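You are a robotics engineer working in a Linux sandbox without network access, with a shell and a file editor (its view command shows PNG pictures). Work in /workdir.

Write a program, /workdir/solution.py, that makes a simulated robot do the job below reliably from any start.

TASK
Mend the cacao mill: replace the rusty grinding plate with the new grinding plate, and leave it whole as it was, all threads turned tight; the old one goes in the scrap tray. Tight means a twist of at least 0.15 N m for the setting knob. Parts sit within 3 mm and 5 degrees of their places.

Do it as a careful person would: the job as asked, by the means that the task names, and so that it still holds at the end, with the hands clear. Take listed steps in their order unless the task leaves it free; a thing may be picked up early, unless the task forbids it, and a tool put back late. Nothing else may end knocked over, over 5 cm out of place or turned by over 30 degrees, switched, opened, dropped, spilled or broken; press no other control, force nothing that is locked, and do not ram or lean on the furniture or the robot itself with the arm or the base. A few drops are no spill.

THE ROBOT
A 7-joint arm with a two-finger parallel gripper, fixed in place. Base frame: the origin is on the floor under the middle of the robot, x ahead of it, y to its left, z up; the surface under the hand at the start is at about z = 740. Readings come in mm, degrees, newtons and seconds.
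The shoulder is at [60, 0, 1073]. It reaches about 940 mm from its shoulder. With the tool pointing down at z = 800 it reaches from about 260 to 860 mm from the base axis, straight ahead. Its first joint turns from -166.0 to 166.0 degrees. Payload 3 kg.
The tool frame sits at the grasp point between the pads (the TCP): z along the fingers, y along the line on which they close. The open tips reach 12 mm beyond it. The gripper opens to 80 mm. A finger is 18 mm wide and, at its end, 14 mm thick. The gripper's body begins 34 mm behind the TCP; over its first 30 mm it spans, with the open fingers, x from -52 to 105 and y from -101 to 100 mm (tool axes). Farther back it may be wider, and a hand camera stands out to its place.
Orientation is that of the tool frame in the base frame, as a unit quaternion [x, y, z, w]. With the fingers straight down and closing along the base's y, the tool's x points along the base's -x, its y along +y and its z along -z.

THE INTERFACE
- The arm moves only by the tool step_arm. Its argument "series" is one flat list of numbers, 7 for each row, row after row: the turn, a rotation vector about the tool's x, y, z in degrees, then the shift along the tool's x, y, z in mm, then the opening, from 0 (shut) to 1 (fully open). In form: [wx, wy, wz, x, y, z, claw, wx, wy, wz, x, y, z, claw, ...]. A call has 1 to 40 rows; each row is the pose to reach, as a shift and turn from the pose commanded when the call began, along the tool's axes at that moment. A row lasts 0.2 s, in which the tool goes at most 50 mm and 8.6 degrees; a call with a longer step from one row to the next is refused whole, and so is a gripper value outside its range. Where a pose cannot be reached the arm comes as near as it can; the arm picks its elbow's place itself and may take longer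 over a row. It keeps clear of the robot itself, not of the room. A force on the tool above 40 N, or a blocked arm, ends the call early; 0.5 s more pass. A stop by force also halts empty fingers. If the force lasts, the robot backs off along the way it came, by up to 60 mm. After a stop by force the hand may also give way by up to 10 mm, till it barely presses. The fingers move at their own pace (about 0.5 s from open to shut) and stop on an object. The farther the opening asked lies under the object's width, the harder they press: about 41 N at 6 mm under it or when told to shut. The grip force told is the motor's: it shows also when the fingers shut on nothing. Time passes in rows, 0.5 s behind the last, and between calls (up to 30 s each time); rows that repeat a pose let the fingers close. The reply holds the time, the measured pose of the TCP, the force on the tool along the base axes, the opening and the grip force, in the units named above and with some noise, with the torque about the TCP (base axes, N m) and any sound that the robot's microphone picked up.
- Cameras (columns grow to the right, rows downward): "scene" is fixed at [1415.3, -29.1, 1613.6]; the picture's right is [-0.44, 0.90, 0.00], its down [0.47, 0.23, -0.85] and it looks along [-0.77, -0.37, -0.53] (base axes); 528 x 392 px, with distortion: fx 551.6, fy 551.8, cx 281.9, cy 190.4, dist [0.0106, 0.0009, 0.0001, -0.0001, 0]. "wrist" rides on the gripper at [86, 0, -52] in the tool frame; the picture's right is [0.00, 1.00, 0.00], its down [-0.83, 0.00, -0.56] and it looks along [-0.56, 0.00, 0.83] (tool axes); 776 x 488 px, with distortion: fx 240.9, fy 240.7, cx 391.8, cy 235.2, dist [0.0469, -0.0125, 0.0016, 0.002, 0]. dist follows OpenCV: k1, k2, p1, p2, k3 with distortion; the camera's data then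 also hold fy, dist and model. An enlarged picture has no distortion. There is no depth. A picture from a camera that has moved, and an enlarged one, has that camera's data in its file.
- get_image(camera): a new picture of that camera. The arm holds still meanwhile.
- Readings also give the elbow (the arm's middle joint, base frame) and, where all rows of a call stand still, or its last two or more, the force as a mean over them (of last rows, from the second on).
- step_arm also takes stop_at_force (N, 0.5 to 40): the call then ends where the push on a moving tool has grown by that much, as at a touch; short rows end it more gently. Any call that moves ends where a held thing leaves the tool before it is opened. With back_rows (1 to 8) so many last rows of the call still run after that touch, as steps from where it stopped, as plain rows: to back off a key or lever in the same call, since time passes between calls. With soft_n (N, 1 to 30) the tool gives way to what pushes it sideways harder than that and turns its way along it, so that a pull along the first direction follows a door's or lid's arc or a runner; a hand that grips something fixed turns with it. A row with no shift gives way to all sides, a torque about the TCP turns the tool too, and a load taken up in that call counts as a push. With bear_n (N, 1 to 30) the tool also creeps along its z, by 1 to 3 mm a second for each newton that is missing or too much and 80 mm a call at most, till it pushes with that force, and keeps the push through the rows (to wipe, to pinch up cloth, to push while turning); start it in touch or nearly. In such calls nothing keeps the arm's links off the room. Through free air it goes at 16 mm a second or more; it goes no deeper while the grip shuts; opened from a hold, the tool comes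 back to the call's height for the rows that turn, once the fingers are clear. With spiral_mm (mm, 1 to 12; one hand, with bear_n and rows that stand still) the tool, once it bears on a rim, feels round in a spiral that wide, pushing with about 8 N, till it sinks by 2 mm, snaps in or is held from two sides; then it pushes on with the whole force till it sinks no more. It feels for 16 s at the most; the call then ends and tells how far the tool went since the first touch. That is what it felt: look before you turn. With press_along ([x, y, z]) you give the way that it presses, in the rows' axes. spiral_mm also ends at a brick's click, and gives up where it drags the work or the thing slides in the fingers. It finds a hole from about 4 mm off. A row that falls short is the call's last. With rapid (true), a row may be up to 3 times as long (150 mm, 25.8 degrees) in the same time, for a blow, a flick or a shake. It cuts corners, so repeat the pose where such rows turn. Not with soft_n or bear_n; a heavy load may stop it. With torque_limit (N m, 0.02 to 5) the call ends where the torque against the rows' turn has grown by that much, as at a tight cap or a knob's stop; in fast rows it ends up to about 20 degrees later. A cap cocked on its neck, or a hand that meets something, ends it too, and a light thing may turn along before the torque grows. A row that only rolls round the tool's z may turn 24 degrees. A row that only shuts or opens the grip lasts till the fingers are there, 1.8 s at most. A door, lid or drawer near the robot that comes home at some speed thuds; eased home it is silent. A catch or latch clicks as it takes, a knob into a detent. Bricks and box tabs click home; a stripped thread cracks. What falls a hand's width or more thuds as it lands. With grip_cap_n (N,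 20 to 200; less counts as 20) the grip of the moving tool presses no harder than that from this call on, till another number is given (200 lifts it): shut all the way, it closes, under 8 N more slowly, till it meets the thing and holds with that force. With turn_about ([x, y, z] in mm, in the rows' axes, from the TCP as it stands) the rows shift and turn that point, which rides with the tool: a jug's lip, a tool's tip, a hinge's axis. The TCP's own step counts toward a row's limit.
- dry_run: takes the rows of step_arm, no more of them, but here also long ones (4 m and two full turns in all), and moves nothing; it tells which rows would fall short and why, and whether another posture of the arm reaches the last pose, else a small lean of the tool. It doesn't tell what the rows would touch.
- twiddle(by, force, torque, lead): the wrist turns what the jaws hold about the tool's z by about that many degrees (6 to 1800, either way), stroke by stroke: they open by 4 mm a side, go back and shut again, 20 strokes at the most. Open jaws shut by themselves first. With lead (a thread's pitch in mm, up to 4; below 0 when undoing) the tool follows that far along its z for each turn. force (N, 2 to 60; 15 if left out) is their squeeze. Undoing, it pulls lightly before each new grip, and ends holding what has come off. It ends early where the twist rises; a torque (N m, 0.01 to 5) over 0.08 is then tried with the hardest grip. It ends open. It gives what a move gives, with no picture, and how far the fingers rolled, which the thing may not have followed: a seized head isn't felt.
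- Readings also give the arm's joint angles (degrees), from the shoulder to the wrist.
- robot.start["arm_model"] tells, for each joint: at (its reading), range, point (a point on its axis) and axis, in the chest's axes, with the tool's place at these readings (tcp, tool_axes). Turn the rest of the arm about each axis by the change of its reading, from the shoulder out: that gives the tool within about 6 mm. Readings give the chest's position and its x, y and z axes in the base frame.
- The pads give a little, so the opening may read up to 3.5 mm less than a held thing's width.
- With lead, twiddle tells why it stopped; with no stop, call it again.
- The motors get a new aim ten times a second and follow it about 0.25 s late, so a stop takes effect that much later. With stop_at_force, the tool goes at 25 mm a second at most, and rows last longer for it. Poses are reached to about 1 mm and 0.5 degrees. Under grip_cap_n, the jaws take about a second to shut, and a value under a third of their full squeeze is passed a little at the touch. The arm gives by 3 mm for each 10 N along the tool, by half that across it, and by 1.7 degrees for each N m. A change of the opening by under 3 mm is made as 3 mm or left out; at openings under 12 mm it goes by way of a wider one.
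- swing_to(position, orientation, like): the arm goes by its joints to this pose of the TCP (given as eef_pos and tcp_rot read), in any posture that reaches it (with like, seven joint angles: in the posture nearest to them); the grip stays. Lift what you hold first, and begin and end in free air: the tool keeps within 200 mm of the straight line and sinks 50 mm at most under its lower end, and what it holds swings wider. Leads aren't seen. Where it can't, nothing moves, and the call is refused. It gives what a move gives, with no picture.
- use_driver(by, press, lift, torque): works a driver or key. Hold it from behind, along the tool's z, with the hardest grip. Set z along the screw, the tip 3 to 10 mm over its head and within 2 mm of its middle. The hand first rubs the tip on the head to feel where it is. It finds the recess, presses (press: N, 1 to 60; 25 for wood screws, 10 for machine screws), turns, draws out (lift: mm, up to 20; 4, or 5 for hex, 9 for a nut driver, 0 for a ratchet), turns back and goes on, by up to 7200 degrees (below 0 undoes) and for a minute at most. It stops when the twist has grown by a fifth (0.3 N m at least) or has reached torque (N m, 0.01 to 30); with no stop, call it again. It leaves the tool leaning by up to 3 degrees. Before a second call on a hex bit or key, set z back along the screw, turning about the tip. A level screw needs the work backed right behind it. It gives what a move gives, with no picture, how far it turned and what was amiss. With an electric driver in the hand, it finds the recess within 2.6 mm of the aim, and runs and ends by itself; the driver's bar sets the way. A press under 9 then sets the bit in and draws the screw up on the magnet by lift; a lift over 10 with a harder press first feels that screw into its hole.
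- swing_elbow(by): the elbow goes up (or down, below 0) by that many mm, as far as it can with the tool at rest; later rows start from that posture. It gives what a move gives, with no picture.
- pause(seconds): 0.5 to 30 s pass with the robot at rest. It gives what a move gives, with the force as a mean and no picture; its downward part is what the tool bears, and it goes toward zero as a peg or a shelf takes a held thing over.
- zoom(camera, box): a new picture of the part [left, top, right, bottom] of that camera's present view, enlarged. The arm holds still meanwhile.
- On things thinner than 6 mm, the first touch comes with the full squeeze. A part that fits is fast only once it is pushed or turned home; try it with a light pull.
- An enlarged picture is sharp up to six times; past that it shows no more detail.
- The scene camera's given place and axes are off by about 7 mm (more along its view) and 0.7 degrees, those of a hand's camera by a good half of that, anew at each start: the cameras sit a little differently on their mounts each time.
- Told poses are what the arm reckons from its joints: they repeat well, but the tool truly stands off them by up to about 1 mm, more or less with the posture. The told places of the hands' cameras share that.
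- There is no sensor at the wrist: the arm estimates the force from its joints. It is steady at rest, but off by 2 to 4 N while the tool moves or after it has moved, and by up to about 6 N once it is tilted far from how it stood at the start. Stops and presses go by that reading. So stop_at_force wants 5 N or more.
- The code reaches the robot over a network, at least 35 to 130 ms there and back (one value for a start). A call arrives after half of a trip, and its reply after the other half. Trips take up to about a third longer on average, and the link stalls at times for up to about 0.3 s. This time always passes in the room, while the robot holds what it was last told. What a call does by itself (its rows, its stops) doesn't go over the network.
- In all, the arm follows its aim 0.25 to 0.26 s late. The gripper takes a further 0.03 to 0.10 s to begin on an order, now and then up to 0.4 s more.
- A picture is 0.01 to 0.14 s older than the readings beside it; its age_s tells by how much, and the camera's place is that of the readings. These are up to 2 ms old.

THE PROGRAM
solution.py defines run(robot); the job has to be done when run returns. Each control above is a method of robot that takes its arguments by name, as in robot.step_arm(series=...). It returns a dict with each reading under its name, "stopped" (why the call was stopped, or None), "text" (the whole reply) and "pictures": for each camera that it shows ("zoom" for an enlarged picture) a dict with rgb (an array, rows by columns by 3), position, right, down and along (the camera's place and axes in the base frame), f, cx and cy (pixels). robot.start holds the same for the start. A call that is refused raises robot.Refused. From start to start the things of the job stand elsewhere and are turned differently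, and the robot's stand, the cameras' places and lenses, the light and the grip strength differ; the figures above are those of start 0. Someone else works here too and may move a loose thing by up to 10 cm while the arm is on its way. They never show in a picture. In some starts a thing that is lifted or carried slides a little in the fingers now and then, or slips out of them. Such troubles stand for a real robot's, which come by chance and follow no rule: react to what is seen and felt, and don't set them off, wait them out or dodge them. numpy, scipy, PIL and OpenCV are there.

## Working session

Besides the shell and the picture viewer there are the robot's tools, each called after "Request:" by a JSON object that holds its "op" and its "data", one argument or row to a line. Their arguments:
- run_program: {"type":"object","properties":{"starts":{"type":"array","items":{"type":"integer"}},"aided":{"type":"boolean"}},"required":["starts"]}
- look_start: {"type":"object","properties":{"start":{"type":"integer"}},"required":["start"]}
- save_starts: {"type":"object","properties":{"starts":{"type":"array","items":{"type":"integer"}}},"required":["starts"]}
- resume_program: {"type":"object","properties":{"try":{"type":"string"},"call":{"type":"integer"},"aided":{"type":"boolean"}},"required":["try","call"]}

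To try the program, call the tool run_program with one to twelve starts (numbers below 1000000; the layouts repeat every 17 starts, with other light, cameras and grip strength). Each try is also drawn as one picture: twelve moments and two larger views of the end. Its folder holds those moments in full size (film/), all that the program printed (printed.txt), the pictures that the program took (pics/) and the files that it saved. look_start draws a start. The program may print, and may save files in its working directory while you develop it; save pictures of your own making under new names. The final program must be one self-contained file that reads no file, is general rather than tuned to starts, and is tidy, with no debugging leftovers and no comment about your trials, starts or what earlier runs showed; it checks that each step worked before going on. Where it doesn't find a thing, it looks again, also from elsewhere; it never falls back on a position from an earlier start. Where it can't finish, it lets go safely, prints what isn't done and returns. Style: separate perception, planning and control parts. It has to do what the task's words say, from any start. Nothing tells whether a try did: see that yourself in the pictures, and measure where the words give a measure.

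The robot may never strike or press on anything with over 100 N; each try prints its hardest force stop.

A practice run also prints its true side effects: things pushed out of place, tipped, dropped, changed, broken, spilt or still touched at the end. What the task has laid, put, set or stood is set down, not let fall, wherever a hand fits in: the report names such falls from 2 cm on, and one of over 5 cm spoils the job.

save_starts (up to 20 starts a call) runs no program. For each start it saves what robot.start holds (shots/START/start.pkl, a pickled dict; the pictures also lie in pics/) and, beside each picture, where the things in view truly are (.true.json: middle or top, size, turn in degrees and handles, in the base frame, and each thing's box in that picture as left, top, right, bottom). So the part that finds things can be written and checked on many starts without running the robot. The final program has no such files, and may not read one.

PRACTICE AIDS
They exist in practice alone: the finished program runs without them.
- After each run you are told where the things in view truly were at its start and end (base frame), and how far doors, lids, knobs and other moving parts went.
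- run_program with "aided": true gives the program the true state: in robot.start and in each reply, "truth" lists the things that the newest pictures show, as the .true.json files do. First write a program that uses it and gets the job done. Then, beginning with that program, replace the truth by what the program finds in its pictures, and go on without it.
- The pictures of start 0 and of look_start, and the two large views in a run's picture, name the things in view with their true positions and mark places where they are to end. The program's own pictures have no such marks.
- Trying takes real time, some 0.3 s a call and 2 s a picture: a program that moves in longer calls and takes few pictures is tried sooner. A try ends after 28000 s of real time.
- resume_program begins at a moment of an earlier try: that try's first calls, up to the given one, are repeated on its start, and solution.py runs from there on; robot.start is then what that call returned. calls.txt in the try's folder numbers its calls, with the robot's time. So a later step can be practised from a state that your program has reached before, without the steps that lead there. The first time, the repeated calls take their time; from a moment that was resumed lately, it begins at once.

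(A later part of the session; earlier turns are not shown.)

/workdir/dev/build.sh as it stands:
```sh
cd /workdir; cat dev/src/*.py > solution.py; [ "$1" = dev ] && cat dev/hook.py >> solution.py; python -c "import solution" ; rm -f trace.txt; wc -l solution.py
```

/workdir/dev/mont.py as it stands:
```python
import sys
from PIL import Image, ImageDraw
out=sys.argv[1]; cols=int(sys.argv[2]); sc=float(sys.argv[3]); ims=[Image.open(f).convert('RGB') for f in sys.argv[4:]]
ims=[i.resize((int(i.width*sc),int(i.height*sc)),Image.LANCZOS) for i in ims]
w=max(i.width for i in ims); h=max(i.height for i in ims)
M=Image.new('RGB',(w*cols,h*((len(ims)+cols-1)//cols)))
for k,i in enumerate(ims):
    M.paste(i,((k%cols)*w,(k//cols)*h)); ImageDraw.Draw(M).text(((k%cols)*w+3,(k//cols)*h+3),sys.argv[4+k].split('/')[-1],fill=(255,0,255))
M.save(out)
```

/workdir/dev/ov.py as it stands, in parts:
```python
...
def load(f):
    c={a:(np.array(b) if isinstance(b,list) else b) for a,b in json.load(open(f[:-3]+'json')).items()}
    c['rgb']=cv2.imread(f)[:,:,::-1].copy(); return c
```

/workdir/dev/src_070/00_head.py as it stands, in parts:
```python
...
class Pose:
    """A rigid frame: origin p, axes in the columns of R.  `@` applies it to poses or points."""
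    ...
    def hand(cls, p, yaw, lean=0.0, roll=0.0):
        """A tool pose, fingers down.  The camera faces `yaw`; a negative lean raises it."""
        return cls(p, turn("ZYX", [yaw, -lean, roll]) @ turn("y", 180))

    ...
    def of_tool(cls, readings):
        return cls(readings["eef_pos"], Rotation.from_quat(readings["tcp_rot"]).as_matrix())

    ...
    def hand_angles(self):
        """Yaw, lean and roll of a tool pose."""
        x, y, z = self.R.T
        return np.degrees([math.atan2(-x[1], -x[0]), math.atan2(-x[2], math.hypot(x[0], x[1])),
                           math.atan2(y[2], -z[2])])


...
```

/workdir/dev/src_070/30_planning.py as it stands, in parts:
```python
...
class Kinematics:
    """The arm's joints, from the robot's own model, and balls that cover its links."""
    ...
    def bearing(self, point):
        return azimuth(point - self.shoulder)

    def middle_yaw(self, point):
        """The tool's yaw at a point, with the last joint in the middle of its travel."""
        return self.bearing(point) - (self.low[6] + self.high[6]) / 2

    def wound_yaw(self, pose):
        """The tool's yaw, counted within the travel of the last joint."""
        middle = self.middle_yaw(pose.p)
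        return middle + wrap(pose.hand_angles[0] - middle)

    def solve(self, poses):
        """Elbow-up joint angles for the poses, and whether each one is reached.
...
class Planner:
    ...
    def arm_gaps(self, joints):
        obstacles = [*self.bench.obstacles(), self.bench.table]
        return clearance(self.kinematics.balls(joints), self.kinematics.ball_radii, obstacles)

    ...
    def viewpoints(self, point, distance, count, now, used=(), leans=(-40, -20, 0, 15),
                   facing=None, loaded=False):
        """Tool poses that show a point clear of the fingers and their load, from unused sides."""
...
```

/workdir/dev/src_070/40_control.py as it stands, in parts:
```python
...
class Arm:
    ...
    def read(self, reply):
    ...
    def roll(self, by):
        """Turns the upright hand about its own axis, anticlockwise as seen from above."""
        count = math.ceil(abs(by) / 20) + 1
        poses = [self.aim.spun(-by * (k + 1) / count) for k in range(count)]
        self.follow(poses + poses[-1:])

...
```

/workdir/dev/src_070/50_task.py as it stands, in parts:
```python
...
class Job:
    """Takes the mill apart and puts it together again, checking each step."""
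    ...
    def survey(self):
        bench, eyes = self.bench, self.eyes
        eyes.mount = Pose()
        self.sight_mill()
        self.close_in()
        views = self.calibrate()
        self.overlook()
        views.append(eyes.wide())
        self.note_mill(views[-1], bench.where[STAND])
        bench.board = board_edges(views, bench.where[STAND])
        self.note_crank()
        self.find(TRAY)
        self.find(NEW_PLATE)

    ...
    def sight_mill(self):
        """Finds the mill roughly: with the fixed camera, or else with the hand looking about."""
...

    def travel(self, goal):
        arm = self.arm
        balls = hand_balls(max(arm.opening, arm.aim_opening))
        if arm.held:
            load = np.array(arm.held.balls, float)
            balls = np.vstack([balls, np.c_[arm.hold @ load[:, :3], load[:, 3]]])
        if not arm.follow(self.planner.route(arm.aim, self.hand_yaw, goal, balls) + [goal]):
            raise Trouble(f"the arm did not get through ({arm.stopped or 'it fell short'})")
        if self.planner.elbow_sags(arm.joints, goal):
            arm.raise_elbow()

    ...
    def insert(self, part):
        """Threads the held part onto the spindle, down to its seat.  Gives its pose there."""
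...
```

Request:
{"op": "run_program", "data": {
  "starts": [617,618,619,620,621,622,623,624,625,626,627,628]
}}

```text
start 617: the program ran to its end; ended at 1346 s after 780 calls; force stops 0; side effects: none; picture: runs/070_start617/film.png
truly, at the start (base frame, mm): grinding plate middle [650.0, 492.0, 758.0], turned 13.0 degrees; mill runner middle [517.0, 655.0, 851.0], turned -90.0 degrees; copper hopper middle [517.0, 655.0, 850.0], turned -90.0 degrees; mill crank middle [517.0, 615.0, 898.0], turned -90.0 degrees; setting knob middle [517.0, 655.0, 905.0], turned -90.0 degrees; rusty grinding plate middle [517.0, 655.0, 806.0], turned -90.0 degrees; scrap top [477.0, 375.0, 756.0], turned -90.0 degrees; scrap tray middle [477.0, 375.0, 762.0], turned -90.0 degrees; cacao mill work board middle [477.0, 655.0, 746.0], turned -90.0 degrees; cacao mill stand middle [517.0, 655.0, 830.0], turned -90.0 degrees
truly, at the end (base frame, mm): grinding plate middle [518.0, 653.0, 806.0], turned 0.0 degrees; mill runner middle [518.0, 653.0, 851.0], turned -88.0 degrees; copper hopper middle [519.0, 652.0, 850.0], turned -87.0 degrees; mill crank middle [518.0, 614.0, 899.0], turned -90.0 degrees; setting knob middle [518.0, 654.0, 904.0], turned -113.0 degrees; rusty grinding plate middle [477.0, 390.0, 764.0], turned -140.0 degrees; scrap top [477.0, 375.0, 756.0], turned -90.0 degrees; cacao mill stand middle [518.0, 654.0, 830.0], turned -90.0 degrees; cacao mill work board middle [477.0, 655.0, 746.0], turned -90.0 degrees; scrap tray middle [477.0, 375.0, 762.0], turned -90.0 degrees
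Done: find the mill, the tray and the new plate
Done: unscrew the setting knob
Done: take off the crank
Setback: the runner slipped out of the fingers
Done: take off the runner and hopper
Done: put the rusty plate in the scrap tray
Setback: the new plate slipped out of the fingers
Setback: the new plate slipped out of the fingers
Done: fit the new plate
Done: fit the runner and hopper
Done: fit the crank
Done: screw the setting knob tight
Done: see that the rusty plate is still in the tray

start 618: the program ran to its end; ended at 968 s after 466 calls; force stops 0; side effects: none; picture: runs/070_start618/film.png
truly, at the start (base frame, mm): grinding plate middle [462.0, 527.0, 760.0], turned -168.0 degrees; mill runner middle [699.0, 409.0, 851.0], turned 135.0 degrees; copper hopper middle [699.0, 409.0, 850.0], turned 135.0 degrees; mill crank middle [670.0, 437.0, 898.0], turned 135.0 degrees; setting knob middle [699.0, 409.0, 905.0], turned 135.0 degrees; rusty grinding plate middle [699.0, 409.0, 806.0], turned 135.0 degrees; scrap top [529.0, 635.0, 756.0], turned 135.0 degrees; yellow t-shirt middle [169.0, 665.0, 768.0], its own corners (two of the hem, then the upper outer ends) [[227.0, 697.0, 742.0], [145.0, 738.0, 742.0], [104.0, 736.0, 741.0], [258.0, 638.0, 741.0]], the middle of its top edge [84.0, 610.0, 742.0], 20% lying open
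truly, at the end (base frame, mm): grinding plate middle [699.0, 409.0, 806.0], turned 135.0 degrees; mill runner middle [698.0, 408.0, 851.0], turned 136.0 degrees; copper hopper middle [698.0, 408.0, 850.0], turned 137.0 degrees; mill crank middle [671.0, 436.0, 899.0], turned 133.0 degrees; setting knob middle [699.0, 409.0, 904.0], turned -47.0 degrees; rusty grinding plate middle [517.0, 648.0, 764.0], turned 160.0 degrees; scrap top [529.0, 635.0, 756.0], turned 135.0 degrees; cacao mill stand middle [699.0, 409.0, 830.0], turned 135.0 degrees; cacao mill work board middle [727.0, 437.0, 746.0], turned 135.0 degrees; leaflet middle [479.0, 147.0, 873.0], turned 143.0 degrees; scrap tray middle [529.0, 635.0, 762.0], turned 135.0 degrees
Done: find the mill, the tray and the new plate
Done: unscrew the setting knob
Done: take off the crank
Done: take off the runner and hopper
Done: put the rusty plate in the scrap tray
Done: fit the new plate
Setback: the runner slipped out of the fingers
Setback: the runner slipped out of the fingers
Done: fit the runner and hopper
Done: fit the crank
Done: screw the setting knob tight
Done: see that the rusty plate is still in the tray

start 619: the program ran to its end; ended at 1133 s after 624 calls; force stops 0; side effects: none; picture: runs/070_start619/film.png
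truly, at the start (base frame, mm): grinding plate middle [738.0, 449.0, 760.0], turned -161.0 degrees; mill runner middle [503.0, 581.0, 851.0], turned -45.0 degrees; copper hopper middle [503.0, 581.0, 850.0], turned -45.0 degrees; mill crank middle [532.0, 553.0, 898.0], turned -45.0 degrees; setting knob middle [503.0, 581.0, 905.0], turned -45.0 degrees; rusty grinding plate middle [503.0, 581.0, 806.0], turned -45.0 degrees; scrap top [673.0, 355.0, 756.0], turned -45.0 degrees
truly, at the end (base frame, mm): grinding plate middle [504.0, 582.0, 806.0], turned 135.0 degrees; mill runner middle [503.0, 582.0, 851.0], turned -44.0 degrees; copper hopper middle [503.0, 583.0, 850.0], turned -44.0 degrees; mill crank middle [531.0, 554.0, 899.0], turned -46.0 degrees; setting knob middle [504.0, 581.0, 904.0], turned -45.0 degrees; rusty grinding plate middle [662.0, 367.0, 764.0], turned -50.0 degrees; scrap top [673.0, 355.0, 756.0], turned -45.0 degrees; cacao mill stand middle [504.0, 581.0, 830.0], turned -45.0 degrees; cacao mill work board middle [475.0, 553.0, 746.0], turned -45.0 degrees
Done: find the mill, the tray and the new plate
Done: unscrew the setting knob
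Done: take off the crank
Done: take off the runner and hopper
Done: put the rusty plate in the scrap tray
Setback: the new plate could not be taken
Done: fit the new plate
Done: fit the runner and hopper
Done: fit the crank
Done: screw the setting knob tight
Done: see that the rusty plate is still in the tray

start 620: the program ran to its end; ended at 803 s after 383 calls; force stops 0; side effects: none; picture: runs/070_start620/film.png
truly, at the start (base frame, mm): grinding plate middle [370.0, 575.0, 760.0], turned 169.0 degrees; mill runner middle [150.0, 652.0, 851.0], turned -45.0 degrees; copper hopper middle [150.0, 652.0, 850.0], turned -45.0 degrees; mill crank middle [178.0, 624.0, 898.0], turned -45.0 degrees; setting knob middle [150.0, 652.0, 905.0], turned -45.0 degrees; rusty grinding plate middle [150.0, 652.0, 806.0], turned -45.0 degrees; scrap top [320.0, 426.0, 756.0], turned -45.0 degrees; scrap tray middle [320.0, 426.0, 762.0], turned -45.0 degrees; folded teal t-shirt middle [517.0, 209.0, 771.0], turned -44.0 degrees; folded white t-shirt middle [513.0, 210.0, 750.0], turned -46.0 degrees
truly, at the end (base frame, mm): grinding plate middle [150.0, 651.0, 806.0], turned -135.0 degrees; mill runner middle [150.0, 651.0, 851.0], turned -44.0 degrees; copper hopper middle [150.0, 651.0, 850.0], turned -44.0 degrees; mill crank middle [177.0, 623.0, 899.0], turned -46.0 degrees; setting knob middle [150.0, 652.0, 904.0], turned 114.0 degrees; rusty grinding plate middle [309.0, 437.0, 764.0], turned -50.0 degrees; scrap top [320.0, 426.0, 756.0], turned -45.0 degrees; cacao mill stand middle [150.0, 652.0, 830.0], turned -45.0 degrees; cacao mill work board middle [122.0, 624.0, 746.0], turned -45.0 degrees; scrap tray middle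 [320.0, 426.0, 762.0], turned -45.0 degrees
Done: find the mill, the tray and the new plate
Done: unscrew the setting knob
Done: take off the crank
Done: take off the runner and hopper
Done: put the rusty plate in the scrap tray
Done: fit the new plate
Done: fit the runner and hopper
Done: fit the crank
Done: screw the setting knob tight
Done: see that the rusty plate is still in the tray

start 621: the program ran to its end; ended at 851 s after 375 calls; force stops 0; side effects: none; picture: runs/070_start621/film.png
truly, at the start (base frame, mm): grinding plate middle [687.0, -93.0, 760.0], turned 46.0 degrees; mill runner middle [793.0, 133.0, 851.0], turned -135.0 degrees; copper hopper middle [793.0, 133.0, 850.0], turned -135.0 degrees; mill crank middle [765.0, 105.0, 898.0], turned -135.0 degrees; setting knob middle [793.0, 133.0, 905.0], turned -135.0 degrees; rusty grinding plate middle [793.0, 133.0, 806.0], turned -135.0 degrees; scrap top [567.0, -37.0, 756.0], turned -135.0 degrees
truly, at the end (base frame, mm): grinding plate middle [794.0, 132.0, 806.0], turned 45.0 degrees; mill runner middle [794.0, 133.0, 851.0], turned -133.0 degrees; copper hopper middle [794.0, 133.0, 850.0], turned -133.0 degrees; mill crank middle [767.0, 105.0, 899.0], turned -135.0 degrees; setting knob middle [793.0, 133.0, 904.0], turned -99.0 degrees; rusty grinding plate middle [578.0, -25.0, 764.0], turned 170.0 degrees; scrap top [567.0, -37.0, 756.0], turned -135.0 degrees; cacao mill stand middle [793.0, 133.0, 830.0], turned -135.0 degrees; cacao mill work board middle [765.0, 161.0, 746.0], turned -135.0 degrees; leaflet middle [998.0, -9.0, 873.0], turned -137.0 degrees; scrap tray middle [567.0, -37.0, 762.0], turned -135.0 degrees
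Done: find the mill, the tray and the new plate
Done: unscrew the setting knob
Done: take off the crank
Done: take off the runner and hopper
Done: put the rusty plate in the scrap tray
Done: fit the new plate
Done: fit the runner and hopper
Done: fit the crank
Done: screw the setting knob tight
Done: see that the rusty plate is still in the tray

start 622: the program ran to its end; ended at 816 s after 370 calls; force stops 0; side effects: none; picture: runs/070_start622/film.png
truly, at the start (base frame, mm): grinding plate middle [650.0, 174.0, 760.0], turned 161.0 degrees; mill runner middle [717.0, 305.0, 851.0], turned -90.0 degrees; copper hopper middle [717.0, 305.0, 850.0], turned -90.0 degrees; mill crank middle [717.0, 265.0, 898.0], turned -90.0 degrees; setting knob middle [717.0, 305.0, 905.0], turned -90.0 degrees; rusty grinding plate middle [717.0, 305.0, 806.0], turned -90.0 degrees; scrap top [764.0, 140.0, 756.0], turned 86.0 degrees; folded teal t-shirt middle [663.0, -268.0, 771.0], turned -89.0 degrees; folded white t-shirt middle [661.0, -265.0, 750.0], turned -91.0 degrees
truly, at the end (base frame, mm): grinding plate middle [717.0, 304.0, 806.0], turned -179.0 degrees; mill runner middle [718.0, 304.0, 851.0], turned -88.0 degrees; copper hopper middle [718.0, 304.0, 850.0], turned -88.0 degrees; mill crank middle [718.0, 265.0, 899.0], turned -90.0 degrees; setting knob middle [717.0, 305.0, 904.0], turned 91.0 degrees; rusty grinding plate middle [763.0, 123.0, 764.0], turned 70.0 degrees; scrap top [764.0, 140.0, 756.0], turned 86.0 degrees; cacao mill stand middle [717.0, 305.0, 830.0], turned -90.0 degrees; cacao mill work board middle [677.0, 305.0, 746.0], turned -90.0 degrees; scrap tray middle [764.0, 140.0, 762.0], turned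 86.0 degrees
Done: find the mill, the tray and the new plate
Done: unscrew the setting knob
Done: take off the crank
Done: take off the runner and hopper
Done: put the rusty plate in the scrap tray
Done: fit the new plate
Done: fit the runner and hopper
Done: fit the crank
Done: screw the setting knob tight
Done: see that the rusty plate is still in the tray

start 623: the program ran to its end; ended at 848 s after 385 calls; force stops 0; side effects: none; picture: runs/070_start623/film.png
truly, at the start (base frame, mm): grinding plate middle [469.0, -568.0, 760.0], turned -136.0 degrees; mill runner middle [705.0, -467.0, 851.0], turned 180.0 degrees; copper hopper middle [705.0, -467.0, 850.0], turned 180.0 degrees; mill crank middle [665.0, -467.0, 898.0], turned -180.0 degrees; setting knob middle [705.0, -467.0, 905.0], turned -180.0 degrees; rusty grinding plate middle [705.0, -467.0, 806.0], turned 180.0 degrees; scrap top [425.0, -427.0, 756.0], turned -180.0 degrees; scrap tray middle [425.0, -427.0, 762.0], turned -180.0 degrees; folded teal t-shirt middle [132.0, -413.0, 771.0], turned -179.0 degrees; folded white t-shirt middle [135.0, -411.0, 750.0], turned 179.0 degrees
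truly, at the end (base frame, mm): grinding plate middle [704.0, -468.0, 806.0], turned -91.0 degrees; mill runner middle [704.0, -467.0, 851.0], turned -179.0 degrees; copper hopper middle [704.0, -467.0, 850.0], turned -179.0 degrees; mill crank middle [665.0, -466.0, 899.0], turned 179.0 degrees; setting knob middle [704.0, -468.0, 904.0], turned 148.0 degrees; rusty grinding plate middle [442.0, -429.0, 764.0], turned 110.0 degrees; scrap top [425.0, -427.0, 756.0], turned 180.0 degrees; cacao mill stand middle [704.0, -468.0, 830.0], turned 179.0 degrees; cacao mill work board middle [705.0, -427.0, 746.0], turned -180.0 degrees; scrap tray middle [425.0, -427.0, 762.0], turned 180.0 degrees; leaflet middle [702.0, -780.0, 873.0], turned 168.0 degrees
Done: find the mill, the tray and the new plate
Done: unscrew the setting knob
Done: take off the crank
Done: take off the runner and hopper
Done: put the rusty plate in the scrap tray
Done: fit the new plate
Done: fit the runner and hopper
Done: fit the crank
Done: screw the setting knob tight
Done: see that the rusty plate is still in the tray

start 624: the program ran to its end; ended at 62 s after 22 calls; force stops 0; side effects: none; picture: runs/070_start624/film.png
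truly, at the start (base frame, mm): grinding plate middle [136.0, 629.0, 760.0], turned 111.0 degrees; mill runner middle [8.0, 723.0, 851.0], turned -45.0 degrees; copper hopper middle [8.0, 723.0, 850.0], turned -45.0 degrees; mill crank middle [37.0, 694.0, 898.0], turned -45.0 degrees; setting knob middle [8.0, 723.0, 905.0], turned -45.0 degrees; rusty grinding plate middle [8.0, 723.0, 806.0], turned -45.0 degrees; scrap top [178.0, 496.0, 756.0], turned -45.0 degrees
truly, at the end (base frame, mm): grinding plate middle [136.0, 629.0, 760.0], turned 111.0 degrees; mill runner middle [8.0, 723.0, 851.0], turned -45.0 degrees; copper hopper middle [8.0, 723.0, 850.0], turned -45.0 degrees; mill crank middle [37.0, 694.0, 898.0], turned -45.0 degrees; setting knob middle [8.0, 723.0, 905.0], turned -45.0 degrees; rusty grinding plate middle [8.0, 723.0, 806.0], turned -45.0 degrees; scrap top [178.0, 496.0, 756.0], turned -45.0 degrees
Setback: no clear route
Setback: no clear route
Setback: no clear route
Setback: no clear route
Setback: no clear route
Setback: no clear route
Setback: no clear route
Setback: no clear route
Stopped: too many setbacks
Not done: find the mill, the tray and the new plate; unscrew the setting knob; take off the crank; take off the runner and hopper; put the rusty plate in the scrap tray; fit the new plate; fit the runner and hopper; fit the crank; screw the setting knob tight; see that the rusty plate is still in the tray

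start 625: the program ran to its end; ended at 865 s after 382 calls; force stops 0; side effects: none; picture: runs/070_start625/film.png
truly, at the start (base frame, mm): grinding plate middle [438.0, -428.0, 760.0], turned -122.0 degrees; mill runner middle [605.0, -467.0, 851.0], turned -180.0 degrees; copper hopper middle [605.0, -467.0, 850.0], turned 180.0 degrees; mill crank middle [565.0, -467.0, 898.0], turned 180.0 degrees; setting knob middle [605.0, -467.0, 905.0], turned -180.0 degrees; rusty grinding plate middle [605.0, -467.0, 806.0], turned 180.0 degrees; scrap top [415.0, -580.0, 756.0], turned -151.0 degrees; folded teal t-shirt middle [32.0, -413.0, 771.0], turned -179.0 degrees; folded white t-shirt middle [35.0, -411.0, 750.0], turned 179.0 degrees
truly, at the end (base frame, mm): grinding plate middle [605.0, -468.0, 806.0], turned 0.0 degrees; mill runner middle [606.0, -467.0, 851.0], turned -178.0 degrees; copper hopper middle [606.0, -467.0, 850.0], turned -178.0 degrees; mill crank middle [567.0, -468.0, 899.0], turned -180.0 degrees; setting knob middle [605.0, -467.0, 904.0], turned -141.0 degrees; rusty grinding plate middle [430.0, -573.0, 764.0], turned -170.0 degrees; scrap top [415.0, -580.0, 756.0], turned -151.0 degrees; cacao mill stand middle [605.0, -467.0, 830.0], turned -180.0 degrees; cacao mill work board middle [605.0, -427.0, 746.0], turned -180.0 degrees; scrap tray middle [415.0, -580.0, 762.0], turned -151.0 degrees
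Done: find the mill, the tray and the new plate
Done: unscrew the setting knob
Done: take off the crank
Done: take off the runner and hopper
Done: put the rusty plate in the scrap tray
Done: fit the new plate
Done: fit the runner and hopper
Done: fit the crank
Done: screw the setting knob tight
Done: see that the rusty plate is still in the tray

start 626: the program ran to its end; ended at 865 s after 403 calls; force stops 0; side effects: none; picture: runs/070_start626/film.png
truly, at the start (base frame, mm): grinding plate middle [766.0, -83.0, 757.0], turned 50.0 degrees; mill runner middle [758.0, 98.0, 851.0], turned -135.0 degrees; copper hopper middle [758.0, 98.0, 850.0], turned -135.0 degrees; mill crank middle [730.0, 69.0, 898.0], turned -135.0 degrees; setting knob middle [758.0, 98.0, 905.0], turned -135.0 degrees; rusty grinding plate middle [758.0, 98.0, 806.0], turned -135.0 degrees; scrap top [532.0, -72.0, 756.0], turned -135.0 degrees; scrap tray middle [532.0, -72.0, 762.0], turned -135.0 degrees; folded teal t-shirt middle [315.0, -269.0, 771.0], turned -134.0 degrees; folded white t-shirt middle [316.0, -266.0, 750.0], turned -136.0 degrees
truly, at the end (base frame, mm): grinding plate middle [758.0, 97.0, 806.0], turned 45.0 degrees; mill runner middle [758.0, 98.0, 851.0], turned -134.0 degrees; copper hopper middle [758.0, 98.0, 850.0], turned -134.0 degrees; mill crank middle [730.0, 70.0, 899.0], turned -136.0 degrees; setting knob middle [758.0, 98.0, 904.0], turned -106.0 degrees; rusty grinding plate middle [543.0, -61.0, 764.0], turned -180.0 degrees; scrap top [532.0, -72.0, 756.0], turned -135.0 degrees; cacao mill stand middle [758.0, 98.0, 830.0], turned -135.0 degrees; cacao mill work board middle [730.0, 126.0, 746.0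], turned -135.0 degrees; leaflet middle [884.0, -184.0, 873.0], turned -131.0 degrees; scrap tray middle [532.0, -72.0, 762.0], turned -135.0 degrees
Done: find the mill, the tray and the new plate
Done: unscrew the setting knob
Done: take off the crank
Done: take off the runner and hopper
Done: put the rusty plate in the scrap tray
Done: fit the new plate
Done: fit the runner and hopper
Done: fit the crank
Done: screw the setting knob tight
Done: see that the rusty plate is still in the tray

start 627: the program ran to its end; ended at 838 s after 391 calls; force stops 0; side effects: none; picture: runs/070_start627/film.png
truly, at the start (base frame, mm): grinding plate middle [570.0, -486.0, 760.0], turned 84.0 degrees; mill runner middle [705.0, -467.0, 851.0], turned -180.0 degrees; copper hopper middle [705.0, -467.0, 850.0], turned -180.0 degrees; mill crank middle [665.0, -467.0, 898.0], turned -180.0 degrees; setting knob middle [705.0, -467.0, 905.0], turned -180.0 degrees; rusty grinding plate middle [705.0, -467.0, 806.0], turned -180.0 degrees; scrap top [425.0, -427.0, 756.0], turned -180.0 degrees; folded teal t-shirt middle [132.0, -413.0, 771.0], turned -179.0 degrees; folded white t-shirt middle [135.0, -411.0, 750.0], turned 179.0 degrees; yellow t-shirt middle [149.0, -660.0, 768.0], its own corners (two of the hem, then the upper outer ends) [[167.0, -597.0, 742.0], [80.0, -626.0, 742.0], [53.0, -656.0, 741.0], [232.0, -616.0, 741.0]], the middle of its top edge [128.0, -760.0, 742.0], 20% lying open; scrap tray middle [425.0, -427.0, 762.0], turned -180.0 degrees
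truly, at the end (base frame, mm): grinding plate middle [705.0, -466.0, 806.0], turned 90.0 degrees; mill runner middle [706.0, -466.0, 851.0], turned -178.0 degrees; copper hopper middle [706.0, -466.0, 850.0], turned -178.0 degrees; mill crank middle [667.0, -467.0, 899.0], turned 180.0 degrees; setting knob middle [705.0, -466.0, 904.0], turned 149.0 degrees; rusty grinding plate middle [426.0, -441.0, 764.0], turned 20.0 degrees; scrap top [425.0, -427.0, 756.0], turned -180.0 degrees; cacao mill stand middle [705.0, -466.0, 830.0], turned -180.0 degrees; cacao mill work board middle [705.0, -427.0, 746.0], turned -180.0 degrees; leaflet middle [652.0, -743.0, 873.0], turned 175.0 degrees; scrap tray middle [425.0, -427.0, 762.0], turned -180.0 degrees
Done: find the mill, the tray and the new plate
Done: unscrew the setting knob
Done: take off the crank
Done: take off the runner and hopper
Done: put the rusty plate in the scrap tray
Done: fit the new plate
Done: fit the runner and hopper
Done: fit the crank
Done: screw the setting knob tight
Done: see that the rusty plate is still in the tray

start 628: the program ran to its end; ended at 850 s after 382 calls; force stops 0; side effects: none; picture: runs/070_start628/film.png
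truly, at the start (base frame, mm): grinding plate middle [783.0, -74.0, 760.0], turned -179.0 degrees; mill runner middle [829.0, 98.0, 851.0], turned -135.0 degrees; copper hopper middle [829.0, 98.0, 850.0], turned -135.0 degrees; mill crank middle [800.0, 69.0, 898.0], turned -135.0 degrees; setting knob middle [829.0, 98.0, 905.0], turned -135.0 degrees; rusty grinding plate middle [829.0, 98.0, 806.0], turned -135.0 degrees; scrap top [602.0, -72.0, 756.0], turned -135.0 degrees
truly, at the end (base frame, mm): grinding plate middle [829.0, 98.0, 806.0], turned -135.0 degrees; mill runner middle [829.0, 98.0, 851.0], turned -134.0 degrees; copper hopper middle [829.0, 99.0, 850.0], turned -134.0 degrees; mill crank middle [801.0, 71.0, 899.0], turned -135.0 degrees; setting knob middle [829.0, 98.0, 904.0], turned -91.0 degrees; rusty grinding plate middle [614.0, -60.0, 764.0], turned 170.0 degrees; scrap top [603.0, -72.0, 756.0], turned -135.0 degrees; cacao mill stand middle [829.0, 98.0, 830.0], turned -135.0 degrees; cacao mill work board middle [800.0, 126.0, 746.0], turned -135.0 degrees; leaflet middle [977.0, -164.0, 873.0], turned -123.0 degrees; scrap tray middle [603.0, -72.0, 762.0], turned -135.0 degrees
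Done: find the mill, the tray and the new plate
Done: unscrew the setting knob
Done: take off the crank
Done: take off the runner and hopper
Done: put the rusty plate in the scrap tray
Done: fit the new plate
Done: fit the runner and hopper
Done: fit the crank
Done: screw the setting knob tight
Done: see that the rusty plate is still in the tray
```

View /workdir/runs/070_start624/film.png

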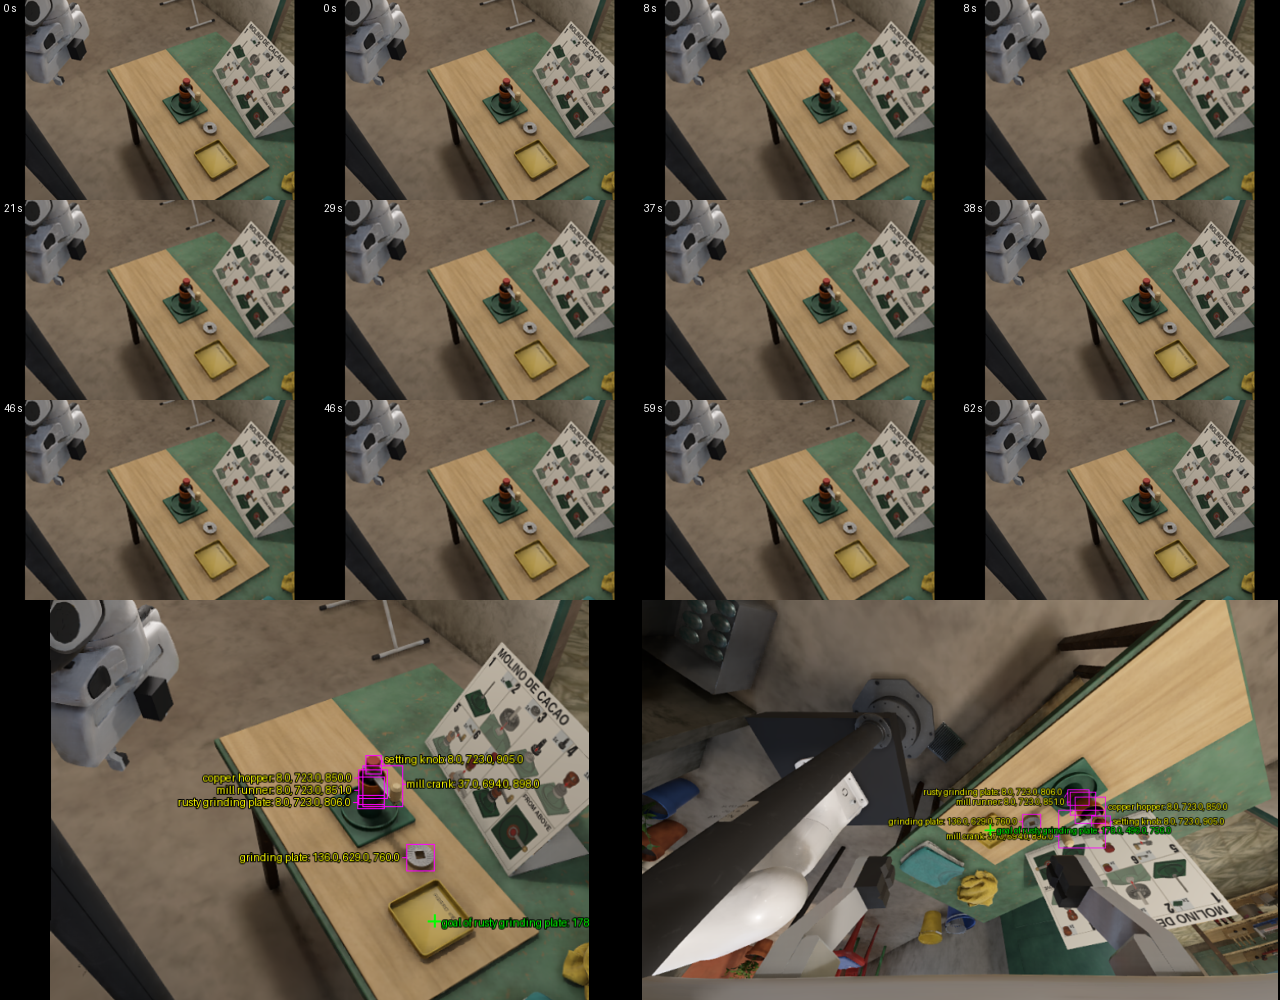

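```bash
cd /workdir; cat runs/070_start624/calls.txt | tr '\n' ';'; ls runs/070_start624/pics | grep png | tr '\n' ' '; for f in runs/070_start624/pics/*wrist.json; do echo $f $(python3 -c "import json;j=json.load(open('$f'));print(j['position'],j['along'])"); done; ls shots | tr '\n' ' '
```

```text
1 0.1 s get_image;2 8.3 s step_arm;3 9.3 s step_arm;4 9.4 s get_image;5 21.4 s step_arm;6 22.4 s step_arm;7 25.1 s step_arm;8 26.1 s step_arm;9 29.0 s step_arm;10 30.0 s step_arm;11 32.7 s step_arm;12 33.6 s step_arm;13 36.6 s step_arm;14 37.6 s step_arm;15 37.8 s get_image;16 46.3 s step_arm;17 47.3 s step_arm;18 47.4 s get_image;19 59.1 s step_arm;20 60.0 s step_arm;21 61.5 s step_arm;22 62.4 s step_arm;000_scene.png 000_wrist.png 001_scene.png 005_wrist.png 019_scene.png 023_wrist.png runs/070_start624/pics/000_wrist.json [-319.2, 401.3, 1256.8] [0.5631, -0.0006, -0.8263]
runs/070_start624/pics/005_wrist.json [-319.2, 401.2, 1256.8] [0.5632, -0.0006, -0.8263]
runs/070_start624/pics/023_wrist.json [-319.2, 401.2, 1256.8] [0.5631, -0.0006, -0.8264]
0 1 10 11 110 115 12 13 14 15 16 2 213 218 3 300 301 302 303 304 305 306 307 308 309 310 311 312 313 314 315 316 320 321 322 323 324 325 326 327 328 329 330 331 332 333 334 335 336 337 338 339 340 341 342 343 344 345 346 347 348 349 350 351 352 353 354 355 356 357 358 359 4 5 6 7 8 9 
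```

Request:
{"op": "save_starts", "data": {
  "starts": [624]
}}

```text
shots/624: start.pkl, pics/000_scene.true.json, pics/000_wrist.true.json
```

```bash
cd /workdir; cat > /tmp/r624.py <<'EOF'
import sys,pickle,json,numpy as np
from PIL import Image
sys.dont_write_bytecode=True; sys.path.insert(0,'/workdir'); import solution as S
np.set_printoptions(suppress=True,precision=1,linewidth=200)
for n in (624,12,301,318+17,352):
    try: st=pickle.load(open(f'shots/{n}/start.pkl','rb'))
    except Exception as e: print(n,e); continue
    k=S.Kinematics(st); P=S.Pose.of_tool(st)
    q,ok=k.solve([P])
    print(n,'tcp',P.p,P.hand_angles,'q',st['joint angles'],'bearing %.1f'%k.bearing(P.p),'solve',q[0],ok,'cam',st['pictures']['scene']['position'])
st=pickle.load(open('shots/624/start.pkl','rb'))
print(st['arm_model']['range'])
class R:
    start=st
    class Refused(Exception): pass
    def get_image(s,camera): return st
j=S.Job(R()); j.sight_mill(); b=j.bench
print({t.name:(P.p,round(P.yaw)) for t,P in b.where.items()})
lf=b.where.get(S.LEAFLET)
[g]=j.planner.viewpoints(b.where[S.STAND].p,430,1,j.arm.pose,(),leans=(-20,-10,0),facing=lf.yaw-90 if lf else None)
print('goal',g.p,g.hand_angles,'hand_yaw',j.hand_yaw,'wound start',j.kinematics.wound_yaw(j.arm.pose),'wound goal',j.kinematics.wound_yaw(g))
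first=np.r_[j.arm.pose.p,j.hand_yaw,0,0]; last=np.r_[g.p,j.kinematics.wound_yaw(g),g.hand_angles[1:]]
ps=[S.Pose.hand(s[:3],*s[3:]) for s in np.linspace(first,last,16)]
q,ok=j.kinematics.solve(ps)
for a,o,g_ in zip(q,ok,j.planner.arm_gaps(q)): print(a,o,round(g_))
EOF
python3 /tmp/r624.py
```

```text
624 tcp [-232.8  402.2 1205. ] [-0.1 -0.   0. ] q [31.6, -52.2, 62.8, 108.3, 45.3, 98.7, 90.4] bearing 126.0 solve [122.1 -11.7   3.5 112.    0.7  79.7 119. ] [False] cam [ 125.8    2.7 1639.4]
12 tcp [ 233.2  418.9 1190.1] [ 0.1 -0.  -0.1] q [67.8, -19.4, -0.2, 121.7, -0.1, 77.7, 67.6] bearing 67.5 solve [ 67.6 -19.4   0.  121.8  -0.   77.7  67.5] [ True] cam [-702.3  763.1 1852.4]
301 tcp [ 189.8  382.3 1134.8] [-0. -0.  0.] q [69.4, -27.7, 1.6, 137.1, 0.8, 70.6, 70.5] bearing 71.2 solve [ 71.2 -27.7  -0.  137.1   0.   70.6  71.2] [ True] cam [-844.6  837.  1674.6]
335 tcp [-219.7  346.7 1205.2] [ 0.1 -0.1  0.1] q [47.0, -51.2, 54.8, 117.7, 39.9, 96.0, 93.6] bearing 128.9 solve [119.8 -21.1   7.6 120.9   2.8  79.9 119. ] [False] cam [-507.9  668.3 1672.2]
352 tcp [ -48.5  425.5 1134.2] [0.1 0.  0. ] q [65.0, -26.2, 34.1, 131.2, 15.1, 71.6, 91.3] bearing 104.3 solve [104.3 -21.3   0.  131.6  -0.   69.6 104.2] [ True] cam [-481.6  834.7 1551.1]
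[[-164.0, 164.0], [-99.0, 99.0], [-164.0, 164.0], [6.0, 174.0], [-164.0, 164.0], [-33.0, 179.0], [-209.0, 119.0]]
{"mill's stand": (array([ -4., 728., 752.]), 50), 'rusty plate': (array([ -4., 728., 798.]), 50), 'runner': (array([ -4., 728., 814.]), -40), 'crank': (array([ -4., 728., 877.]), -40), 'setting knob': (array([ -4., 728., 893.]), 50), 'leaflet': (array([189.2, 835.6, 740.2]), 123)}
goal [ -44.6  704.6 1109. ] [30.  0.  0.] hand_yaw -0.11459152082900914 wound start -0.11459152082900914 wound goal 30.0
[122.1 -11.7   3.5 112.    0.7  79.7 119. ] False 525
[122.3 -10.    1.1 111.2   0.2  78.8 119. ] False 505
[121.2  -8.2   0.  110.2   0.   78.  117.2] True 486
[118.9  -6.3   0.  108.9   0.   77.3 112.9] True 467
[116.7  -4.1   0.  107.4   0.   76.7 108.7] True 448
[114.6  -1.8   0.  105.7   0.   76.1 104.6] True 430
[112.6   0.6   0.  103.7   0.   75.7 100.6] True 412
[110.7   3.2   0.  101.4   0.   75.4  96.7] True 394
[108.9   6.    0.   98.8   0.   75.2  92.9] True 377
[107.1   8.9   0.   95.9   0.   75.2  89.1] True 361
[105.5  11.9   0.   92.7   0.   75.3  85.5] True 346
[103.9  15.2   0.   89.2   0.   75.6  81.9] True 332
[102.5  18.6   0.   85.2   0.   76.2  78.4] True 319
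[101.   22.2   0.   80.7   0.   77.   75. ] True 307
[99.7 26.2  0.  75.7  0.  78.1 71.7] True 297
[98.4 30.5  0.  69.8  0.  79.7 68.4] True 287
```

```bash
cd /workdir; python3 dev/mont.py /tmp/m624.png 2 0.9 shots/624/pics/000_wrist.png shots/624/pics/000_scene.png shots/335/pics/000_wrist.png shots/335/pics/000_scene.png; python3 -B - <<'EOF'
import sys,pickle,glob,numpy as np
sys.path.insert(0,'/workdir'); import solution as S
np.set_printoptions(suppress=True,precision=0,linewidth=200)
for f in sorted(glob.glob('shots/*/start.pkl'),key=lambda f:int(f.split('/')[1])):
    st=pickle.load(open(f,'rb')); k=S.Kinematics(st); P=S.Pose.of_tool(st); q,ok=k.solve([P]); cam=np.array(st['pictures']['scene']['position'])
    off=k.wound_yaw(P)-k.middle_yaw(P.p)
    if abs(st['joint angles'][2])>15 or not ok[0] or np.hypot(*cam[:2])<500: print(f.split('/')[1],'layout',int(f.split('/')[1])%17,P.p,np.array(st['joint angles']),'elbow',np.array(st['elbow']),ok[0],'off %.0f'%off,'cam',cam)
EOF
```

```text
2 layout 2 [ 443. -146. 1136.] [-19. -27.  -1. 136.  -1.  71. -20.] elbow [  -4.   21. 1392.] True off -24 cam [-150.  277. 1410.]
14 layout 14 [ 419.  202. 1163.] [ 27. -27.   2. 132.   1.  75.  29.] elbow [  -2.  -29. 1392.] True off -74 cam [  37. -376. 1377.]
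15 layout 15 [ 297. -352. 1191.] [-23. -28. -26. 126. -12.  80. -45.] elbow [ -31.   -0. 1387.] True off 11 cam [1091. -146. 1580.]
300 layout 11 [ 476. -241. 1112.] [ 12. -17. -38. 127. -11.  67. -21.] elbow [  40.  -57. 1394.] True off -15 cam [1223. -267. 1568.]
305 layout 16 [ 461.  245. 1173.] [ 30. -16.   1. 121.   0.  75.  31.] elbow [  51.   -3. 1399.] True off -76 cam [ 100. -362. 1393.]
320 layout 14 [ 374.  146. 1164.] [ 20. -39.   4. 141.   2.  78.  22.] elbow [ -68.  -42. 1370.] True off -70 cam [ -16. -247. 1399.]
321 layout 15 [ 375. -294. 1168.] [-17. -26. -22. 128. -10.  76. -34.] elbow [ -13.  -11. 1391.] True off -2 cam [1468.   67. 1596.]
322 layout 16 [ 496. -235. 1165.] [ 15. -16. -39. 118. -10.  75. -20.] elbow [  50.  -56. 1395.] True off -17 cam [ 864.  941. 1604.]
323 layout 0 [ 550.  -53. 1197.] [ -4. -13.  -2. 114.  -0.  79.  -6.] elbow [  71.   -3. 1399.] True off -39 cam [-171. -260. 1580.]
332 layout 9 [ 284.  328. 1141.] [ 78. -31. -19. 137. -10.  73.  64.] elbow [  66.  -98. 1384.] True off -101 cam [ 830.  926. 1498.]
335 layout 12 [-220.  347. 1205.] [ 47. -51.  55. 118.  40.  96.  94.] elbow [-137. -112. 1308.] False off -174 cam [-508.  668. 1672.]
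340 layout 0 [ 392. -287. 1168.] [-10. -25. -26. 127. -11.  76. -31.] elbow [ -10.  -23. 1391.] True off -4 cam [-206. -228. 1426.]
344 layout 4 [ 450. -229. 1108.] [  3. -21. -30. 132. -11.  67. -21.] elbow [  15.  -43. 1394.] True off -15 cam [ 797.  573. 1678.]
348 layout 8 [ 347.  266. 1097.] [ 62. -30. -17. 143.  -9.  66.  51.] elbow [  38.  -91. 1386.] True off -88 cam [-273.  724. 1675.]
351 layout 11 [ 271. -320. 1163.] [-31. -34. -20. 136. -12.  77. -46.] elbow [ -53.   35. 1377.] True off 12 cam [1111. -165. 1632.]
352 layout 12 [ -48.  426. 1134.] [ 65. -26.  34. 131.  15.  72.  91.] elbow [ -15.  -51. 1387.] True off -149 cam [-482.  835. 1551.]
353 layout 13 [ 462. -267. 1136.] [ 12. -19. -42. 124. -13.  71. -23.] elbow [  29.  -63. 1392.] True off -12 cam [1090.  -52. 1481.]
624 layout 12 [-233.  402. 1205.] [ 32. -52.  63. 108.  45.  99.  90.] elbow [-171.  -56. 1296.] False off -171 cam [ 126.    3. 1639.]
```

View /tmp/m624.png

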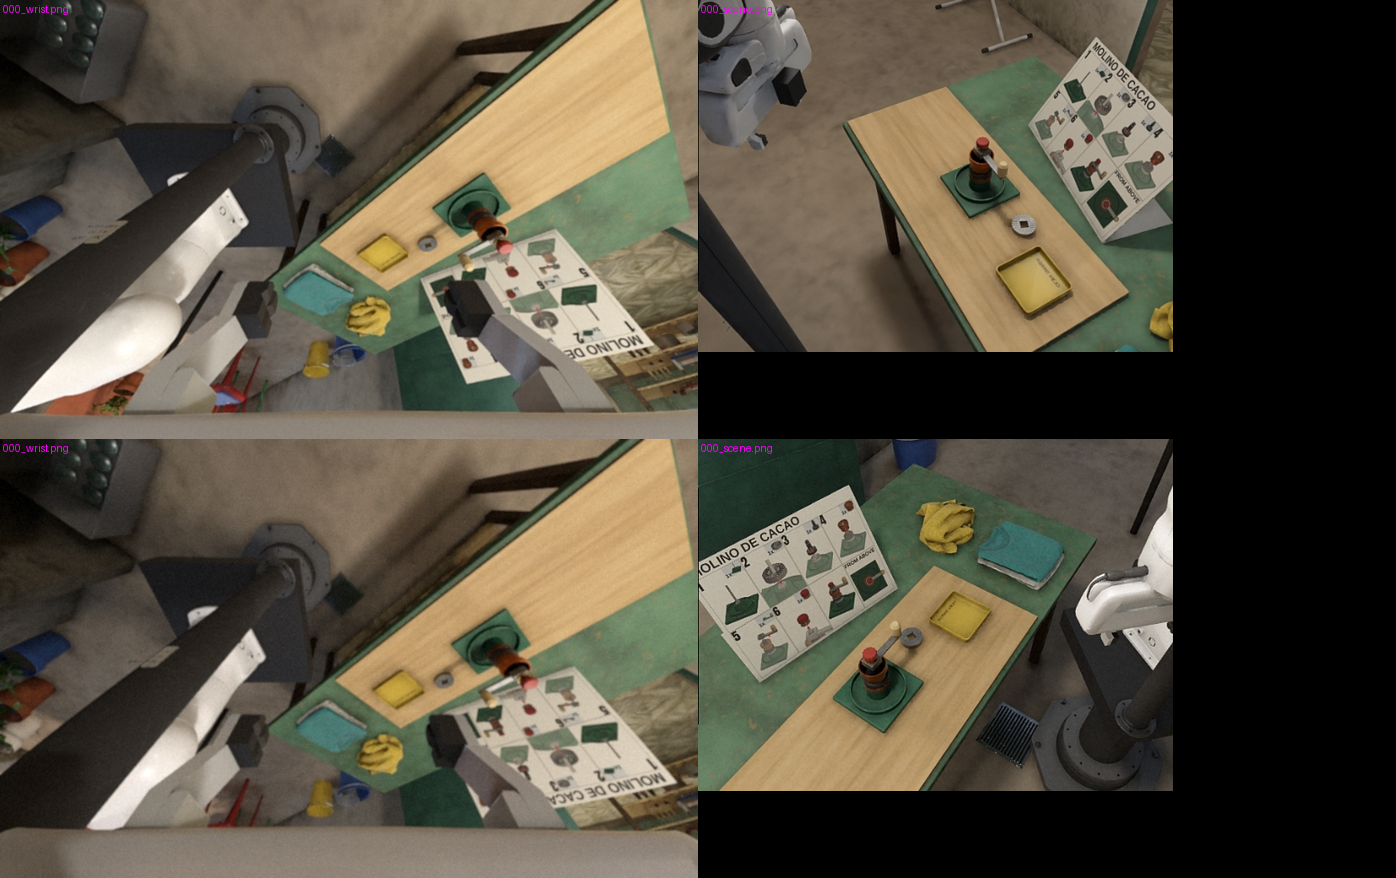

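```bash
cd /workdir; python3 - <<'EOF'
def sub(f,a,b):
    s=open(f).read(); assert s.count(a)==1,(f,a); open(f,'w').write(s.replace(a,b))
T='dev/src/50_task.py'
sub(T,'''        eyes.mount = Pose()
        self.sight_mill()
''','''        eyes.mount = Pose()
        self.unwind()
        self.sight_mill()
''')
sub(T,'''    def travel(self, goal):
''','''    def unwind(self):
        """Turns the hand, in free air, back from the end of the last joint's travel."""
        off = self.hand_yaw - self.kinematics.middle_yaw(self.arm.pose.p)
        if abs(off) > 145:
            self.arm.roll(math.copysign(135, off) - off)

    def travel(self, goal):
''')
EOF
sh dev/build.sh; python3 - <<'EOF'
import glob,json,numpy as np
from scipy.spatial.transform import Rotation
np.set_printoptions(suppress=True,precision=0)
told=np.array([[0,1,0],[-.83,0,-.56],[-.56,0,.83]]).T
for f in sorted(glob.glob('/workdir/runs/070_start619/pics/*_*.json')):
    n=int(f.split('/')[-1][:3])
    if 215<n<500 and 'scene' not in f:
        j=json.load(open(f)); R=np.c_[j['right'],j['down'],j['along']]@told.T; p=np.array(j['position'])-R@[86,0,-52]; x=R[:,0]
        print(f.split('/')[-1][:5],p,'%.0f/%.0f'%(np.degrees(np.arctan2(-x[1],-x[0])),np.degrees(np.arctan2(-x[2],np.hypot(*x[:2])))),end=' | ')
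EOF
```

```text
2222 solution.py
217_z [662. 367. 819.] 130/-42 | 218_z [662. 367. 819.] 130/-42 | 224_z [662. 368. 819.] 130/-42 | 227_z [738. 450. 812.] -147/-10 | 235_z [738. 451. 768.] -147/-10 | 243_z [738. 451. 813.] -147/-10 | 245_w [646. 503. 813.] 168/-10 | 246_z [646. 503. 813.] 168/-10 | 253_z [646. 503. 812.] 168/-10 | 255_z [647. 504. 813.] 139/-0 | 260_z [647. 504. 768.] 139/0 | 269_z [647. 504. 813.] 139/0 | 271_w [646. 502. 813.] 139/0 | 272_z [646. 502. 813.] 139/0 | 278_z [645. 502. 813.] 139/0 | 280_z [646. 503. 813.] 138/0 | 284_z [646. 503. 769.] 138/0 | 293_z [646. 503. 813.] 138/0 | 295_w [646. 503. 813.] 138/0 | 296_z [646. 503. 813.] 138/0 | 302_z [646. 502. 813.] 138/0 | 304_z [646. 504. 813.] 138/0 | 308_z [647. 504. 768.] 137/0 | 312_z [646. 504. 813.] 138/0 | 314_w [646. 502. 813.] 138/0 | 315_z [646. 502. 813.] 138/0 | 322_z [645. 503. 813.] 138/0 | 324_z [646. 503. 813.] 137/0 | 328_z [647. 502. 768.] 137/0 | 336_z [647. 503. 813.] 137/0 | 338_w [646. 502. 813.] 137/0 | 339_z [646. 502. 813.] 137/0 | 346_z [645. 503. 813.] 137/0 | 348_z [646. 503. 814.] 137/-0 | 352_z [647. 503. 768.] 137/0 | 356_z [646. 503. 813.] 137/0 | 358_w [645. 502. 813.] 137/0 | 359_z [645. 502. 813.] 137/0 | 365_z [645. 502. 813.] 137/0 | 368_z [646. 503. 813.] 137/-0 | 376_z [646. 502. 768.] 136/0 | 383_z [646. 503. 813.] 136/0 | 385_w [646. 502. 813.] 136/0 | 386_z [646. 502. 813.] 136/0 | 392_z [646. 502. 813.] 136/0 | 394_z [646. 503. 813.] 136/-0 | 403_z [646. 504. 768.] 136/0 | 411_z [647. 503. 813.] 136/0 | 413_w [645. 502. 814.] 136/0 | 414_z [645. 502. 814.] 136/0 | 420_z [645. 502. 814.] 136/0 | 422_z [647. 503. 813.] 135/0 | 431_z [646. 503. 769.] 135/0 | 439_z [647. 503. 813.] 135/0 | 441_w [645. 502. 813.] 135/0 | 442_z [645. 502. 813.] 135/0 | 448_z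 [645. 502. 813.] 136/0 | 450_z [647. 503. 813.] 135/0 | 458_z [646. 503. 769.] 135/0 | 467_z [646. 503. 813.] 135/0 | 469_w [646. 502. 813.] 135/1 | 470_z [646. 502. 813.] 135/1 | 476_z [645. 503. 813.] 135/0 | 480_z [646. 504. 816.] 180/-42 | 484_z [646. 503. 770.] 180/-42 | 488_z [647. 503. 815.] 180/-42 | 491_z [506. 583. 938.] 165/-42 | 492_z [506. 583. 938.] 165/-42 | 
```

Request:
{"op": "save_starts", "data": {
  "starts": [1712,1729,1746,1763,1780,1797,1814,1831,1848,1865,1882,1899,1916,1933,1708,1725,1742,1759,1776,1793]
}}

```text
shots/1712: start.pkl, pics/000_scene.true.json, pics/000_wrist.true.json
shots/1729: start.pkl, pics/000_scene.true.json, pics/000_wrist.true.json
shots/1746: start.pkl, pics/000_scene.true.json, pics/000_wrist.true.json
shots/1763: start.pkl, pics/000_scene.true.json, pics/000_wrist.true.json
shots/1780: start.pkl, pics/000_scene.true.json, pics/000_wrist.true.json
shots/1797: start.pkl, pics/000_scene.true.json, pics/000_wrist.true.json
shots/1814: start.pkl, pics/000_scene.true.json, pics/000_wrist.true.json
shots/1831: start.pkl, pics/000_scene.true.json, pics/000_wrist.true.json
shots/1848: start.pkl, pics/000_scene.true.json, pics/000_wrist.true.json
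shots/1865: start.pkl, pics/000_scene.true.json, pics/000_wrist.true.json
shots/1882: start.pkl, pics/000_scene.true.json, pics/000_wrist.true.json
shots/1899: start.pkl, pics/000_scene.true.json, pics/000_wrist.true.json
shots/1916: start.pkl, pics/000_scene.true.json, pics/000_wrist.true.json
shots/1933: start.pkl, pics/000_scene.true.json, pics/000_wrist.true.json
shots/1708: start.pkl, pics/000_scene.true.json, pics/000_wrist.true.json
shots/1725: start.pkl, pics/000_scene.true.json, pics/000_wrist.true.json
shots/1742: start.pkl, pics/000_scene.true.json, pics/000_wrist.true.json
shots/1759: start.pkl, pics/000_scene.true.json, pics/000_wrist.true.json
shots/1776: start.pkl, pics/000_scene.true.json, pics/000_wrist.true.json
shots/1793: start.pkl, pics/000_scene.true.json, pics/000_wrist.true.json
```

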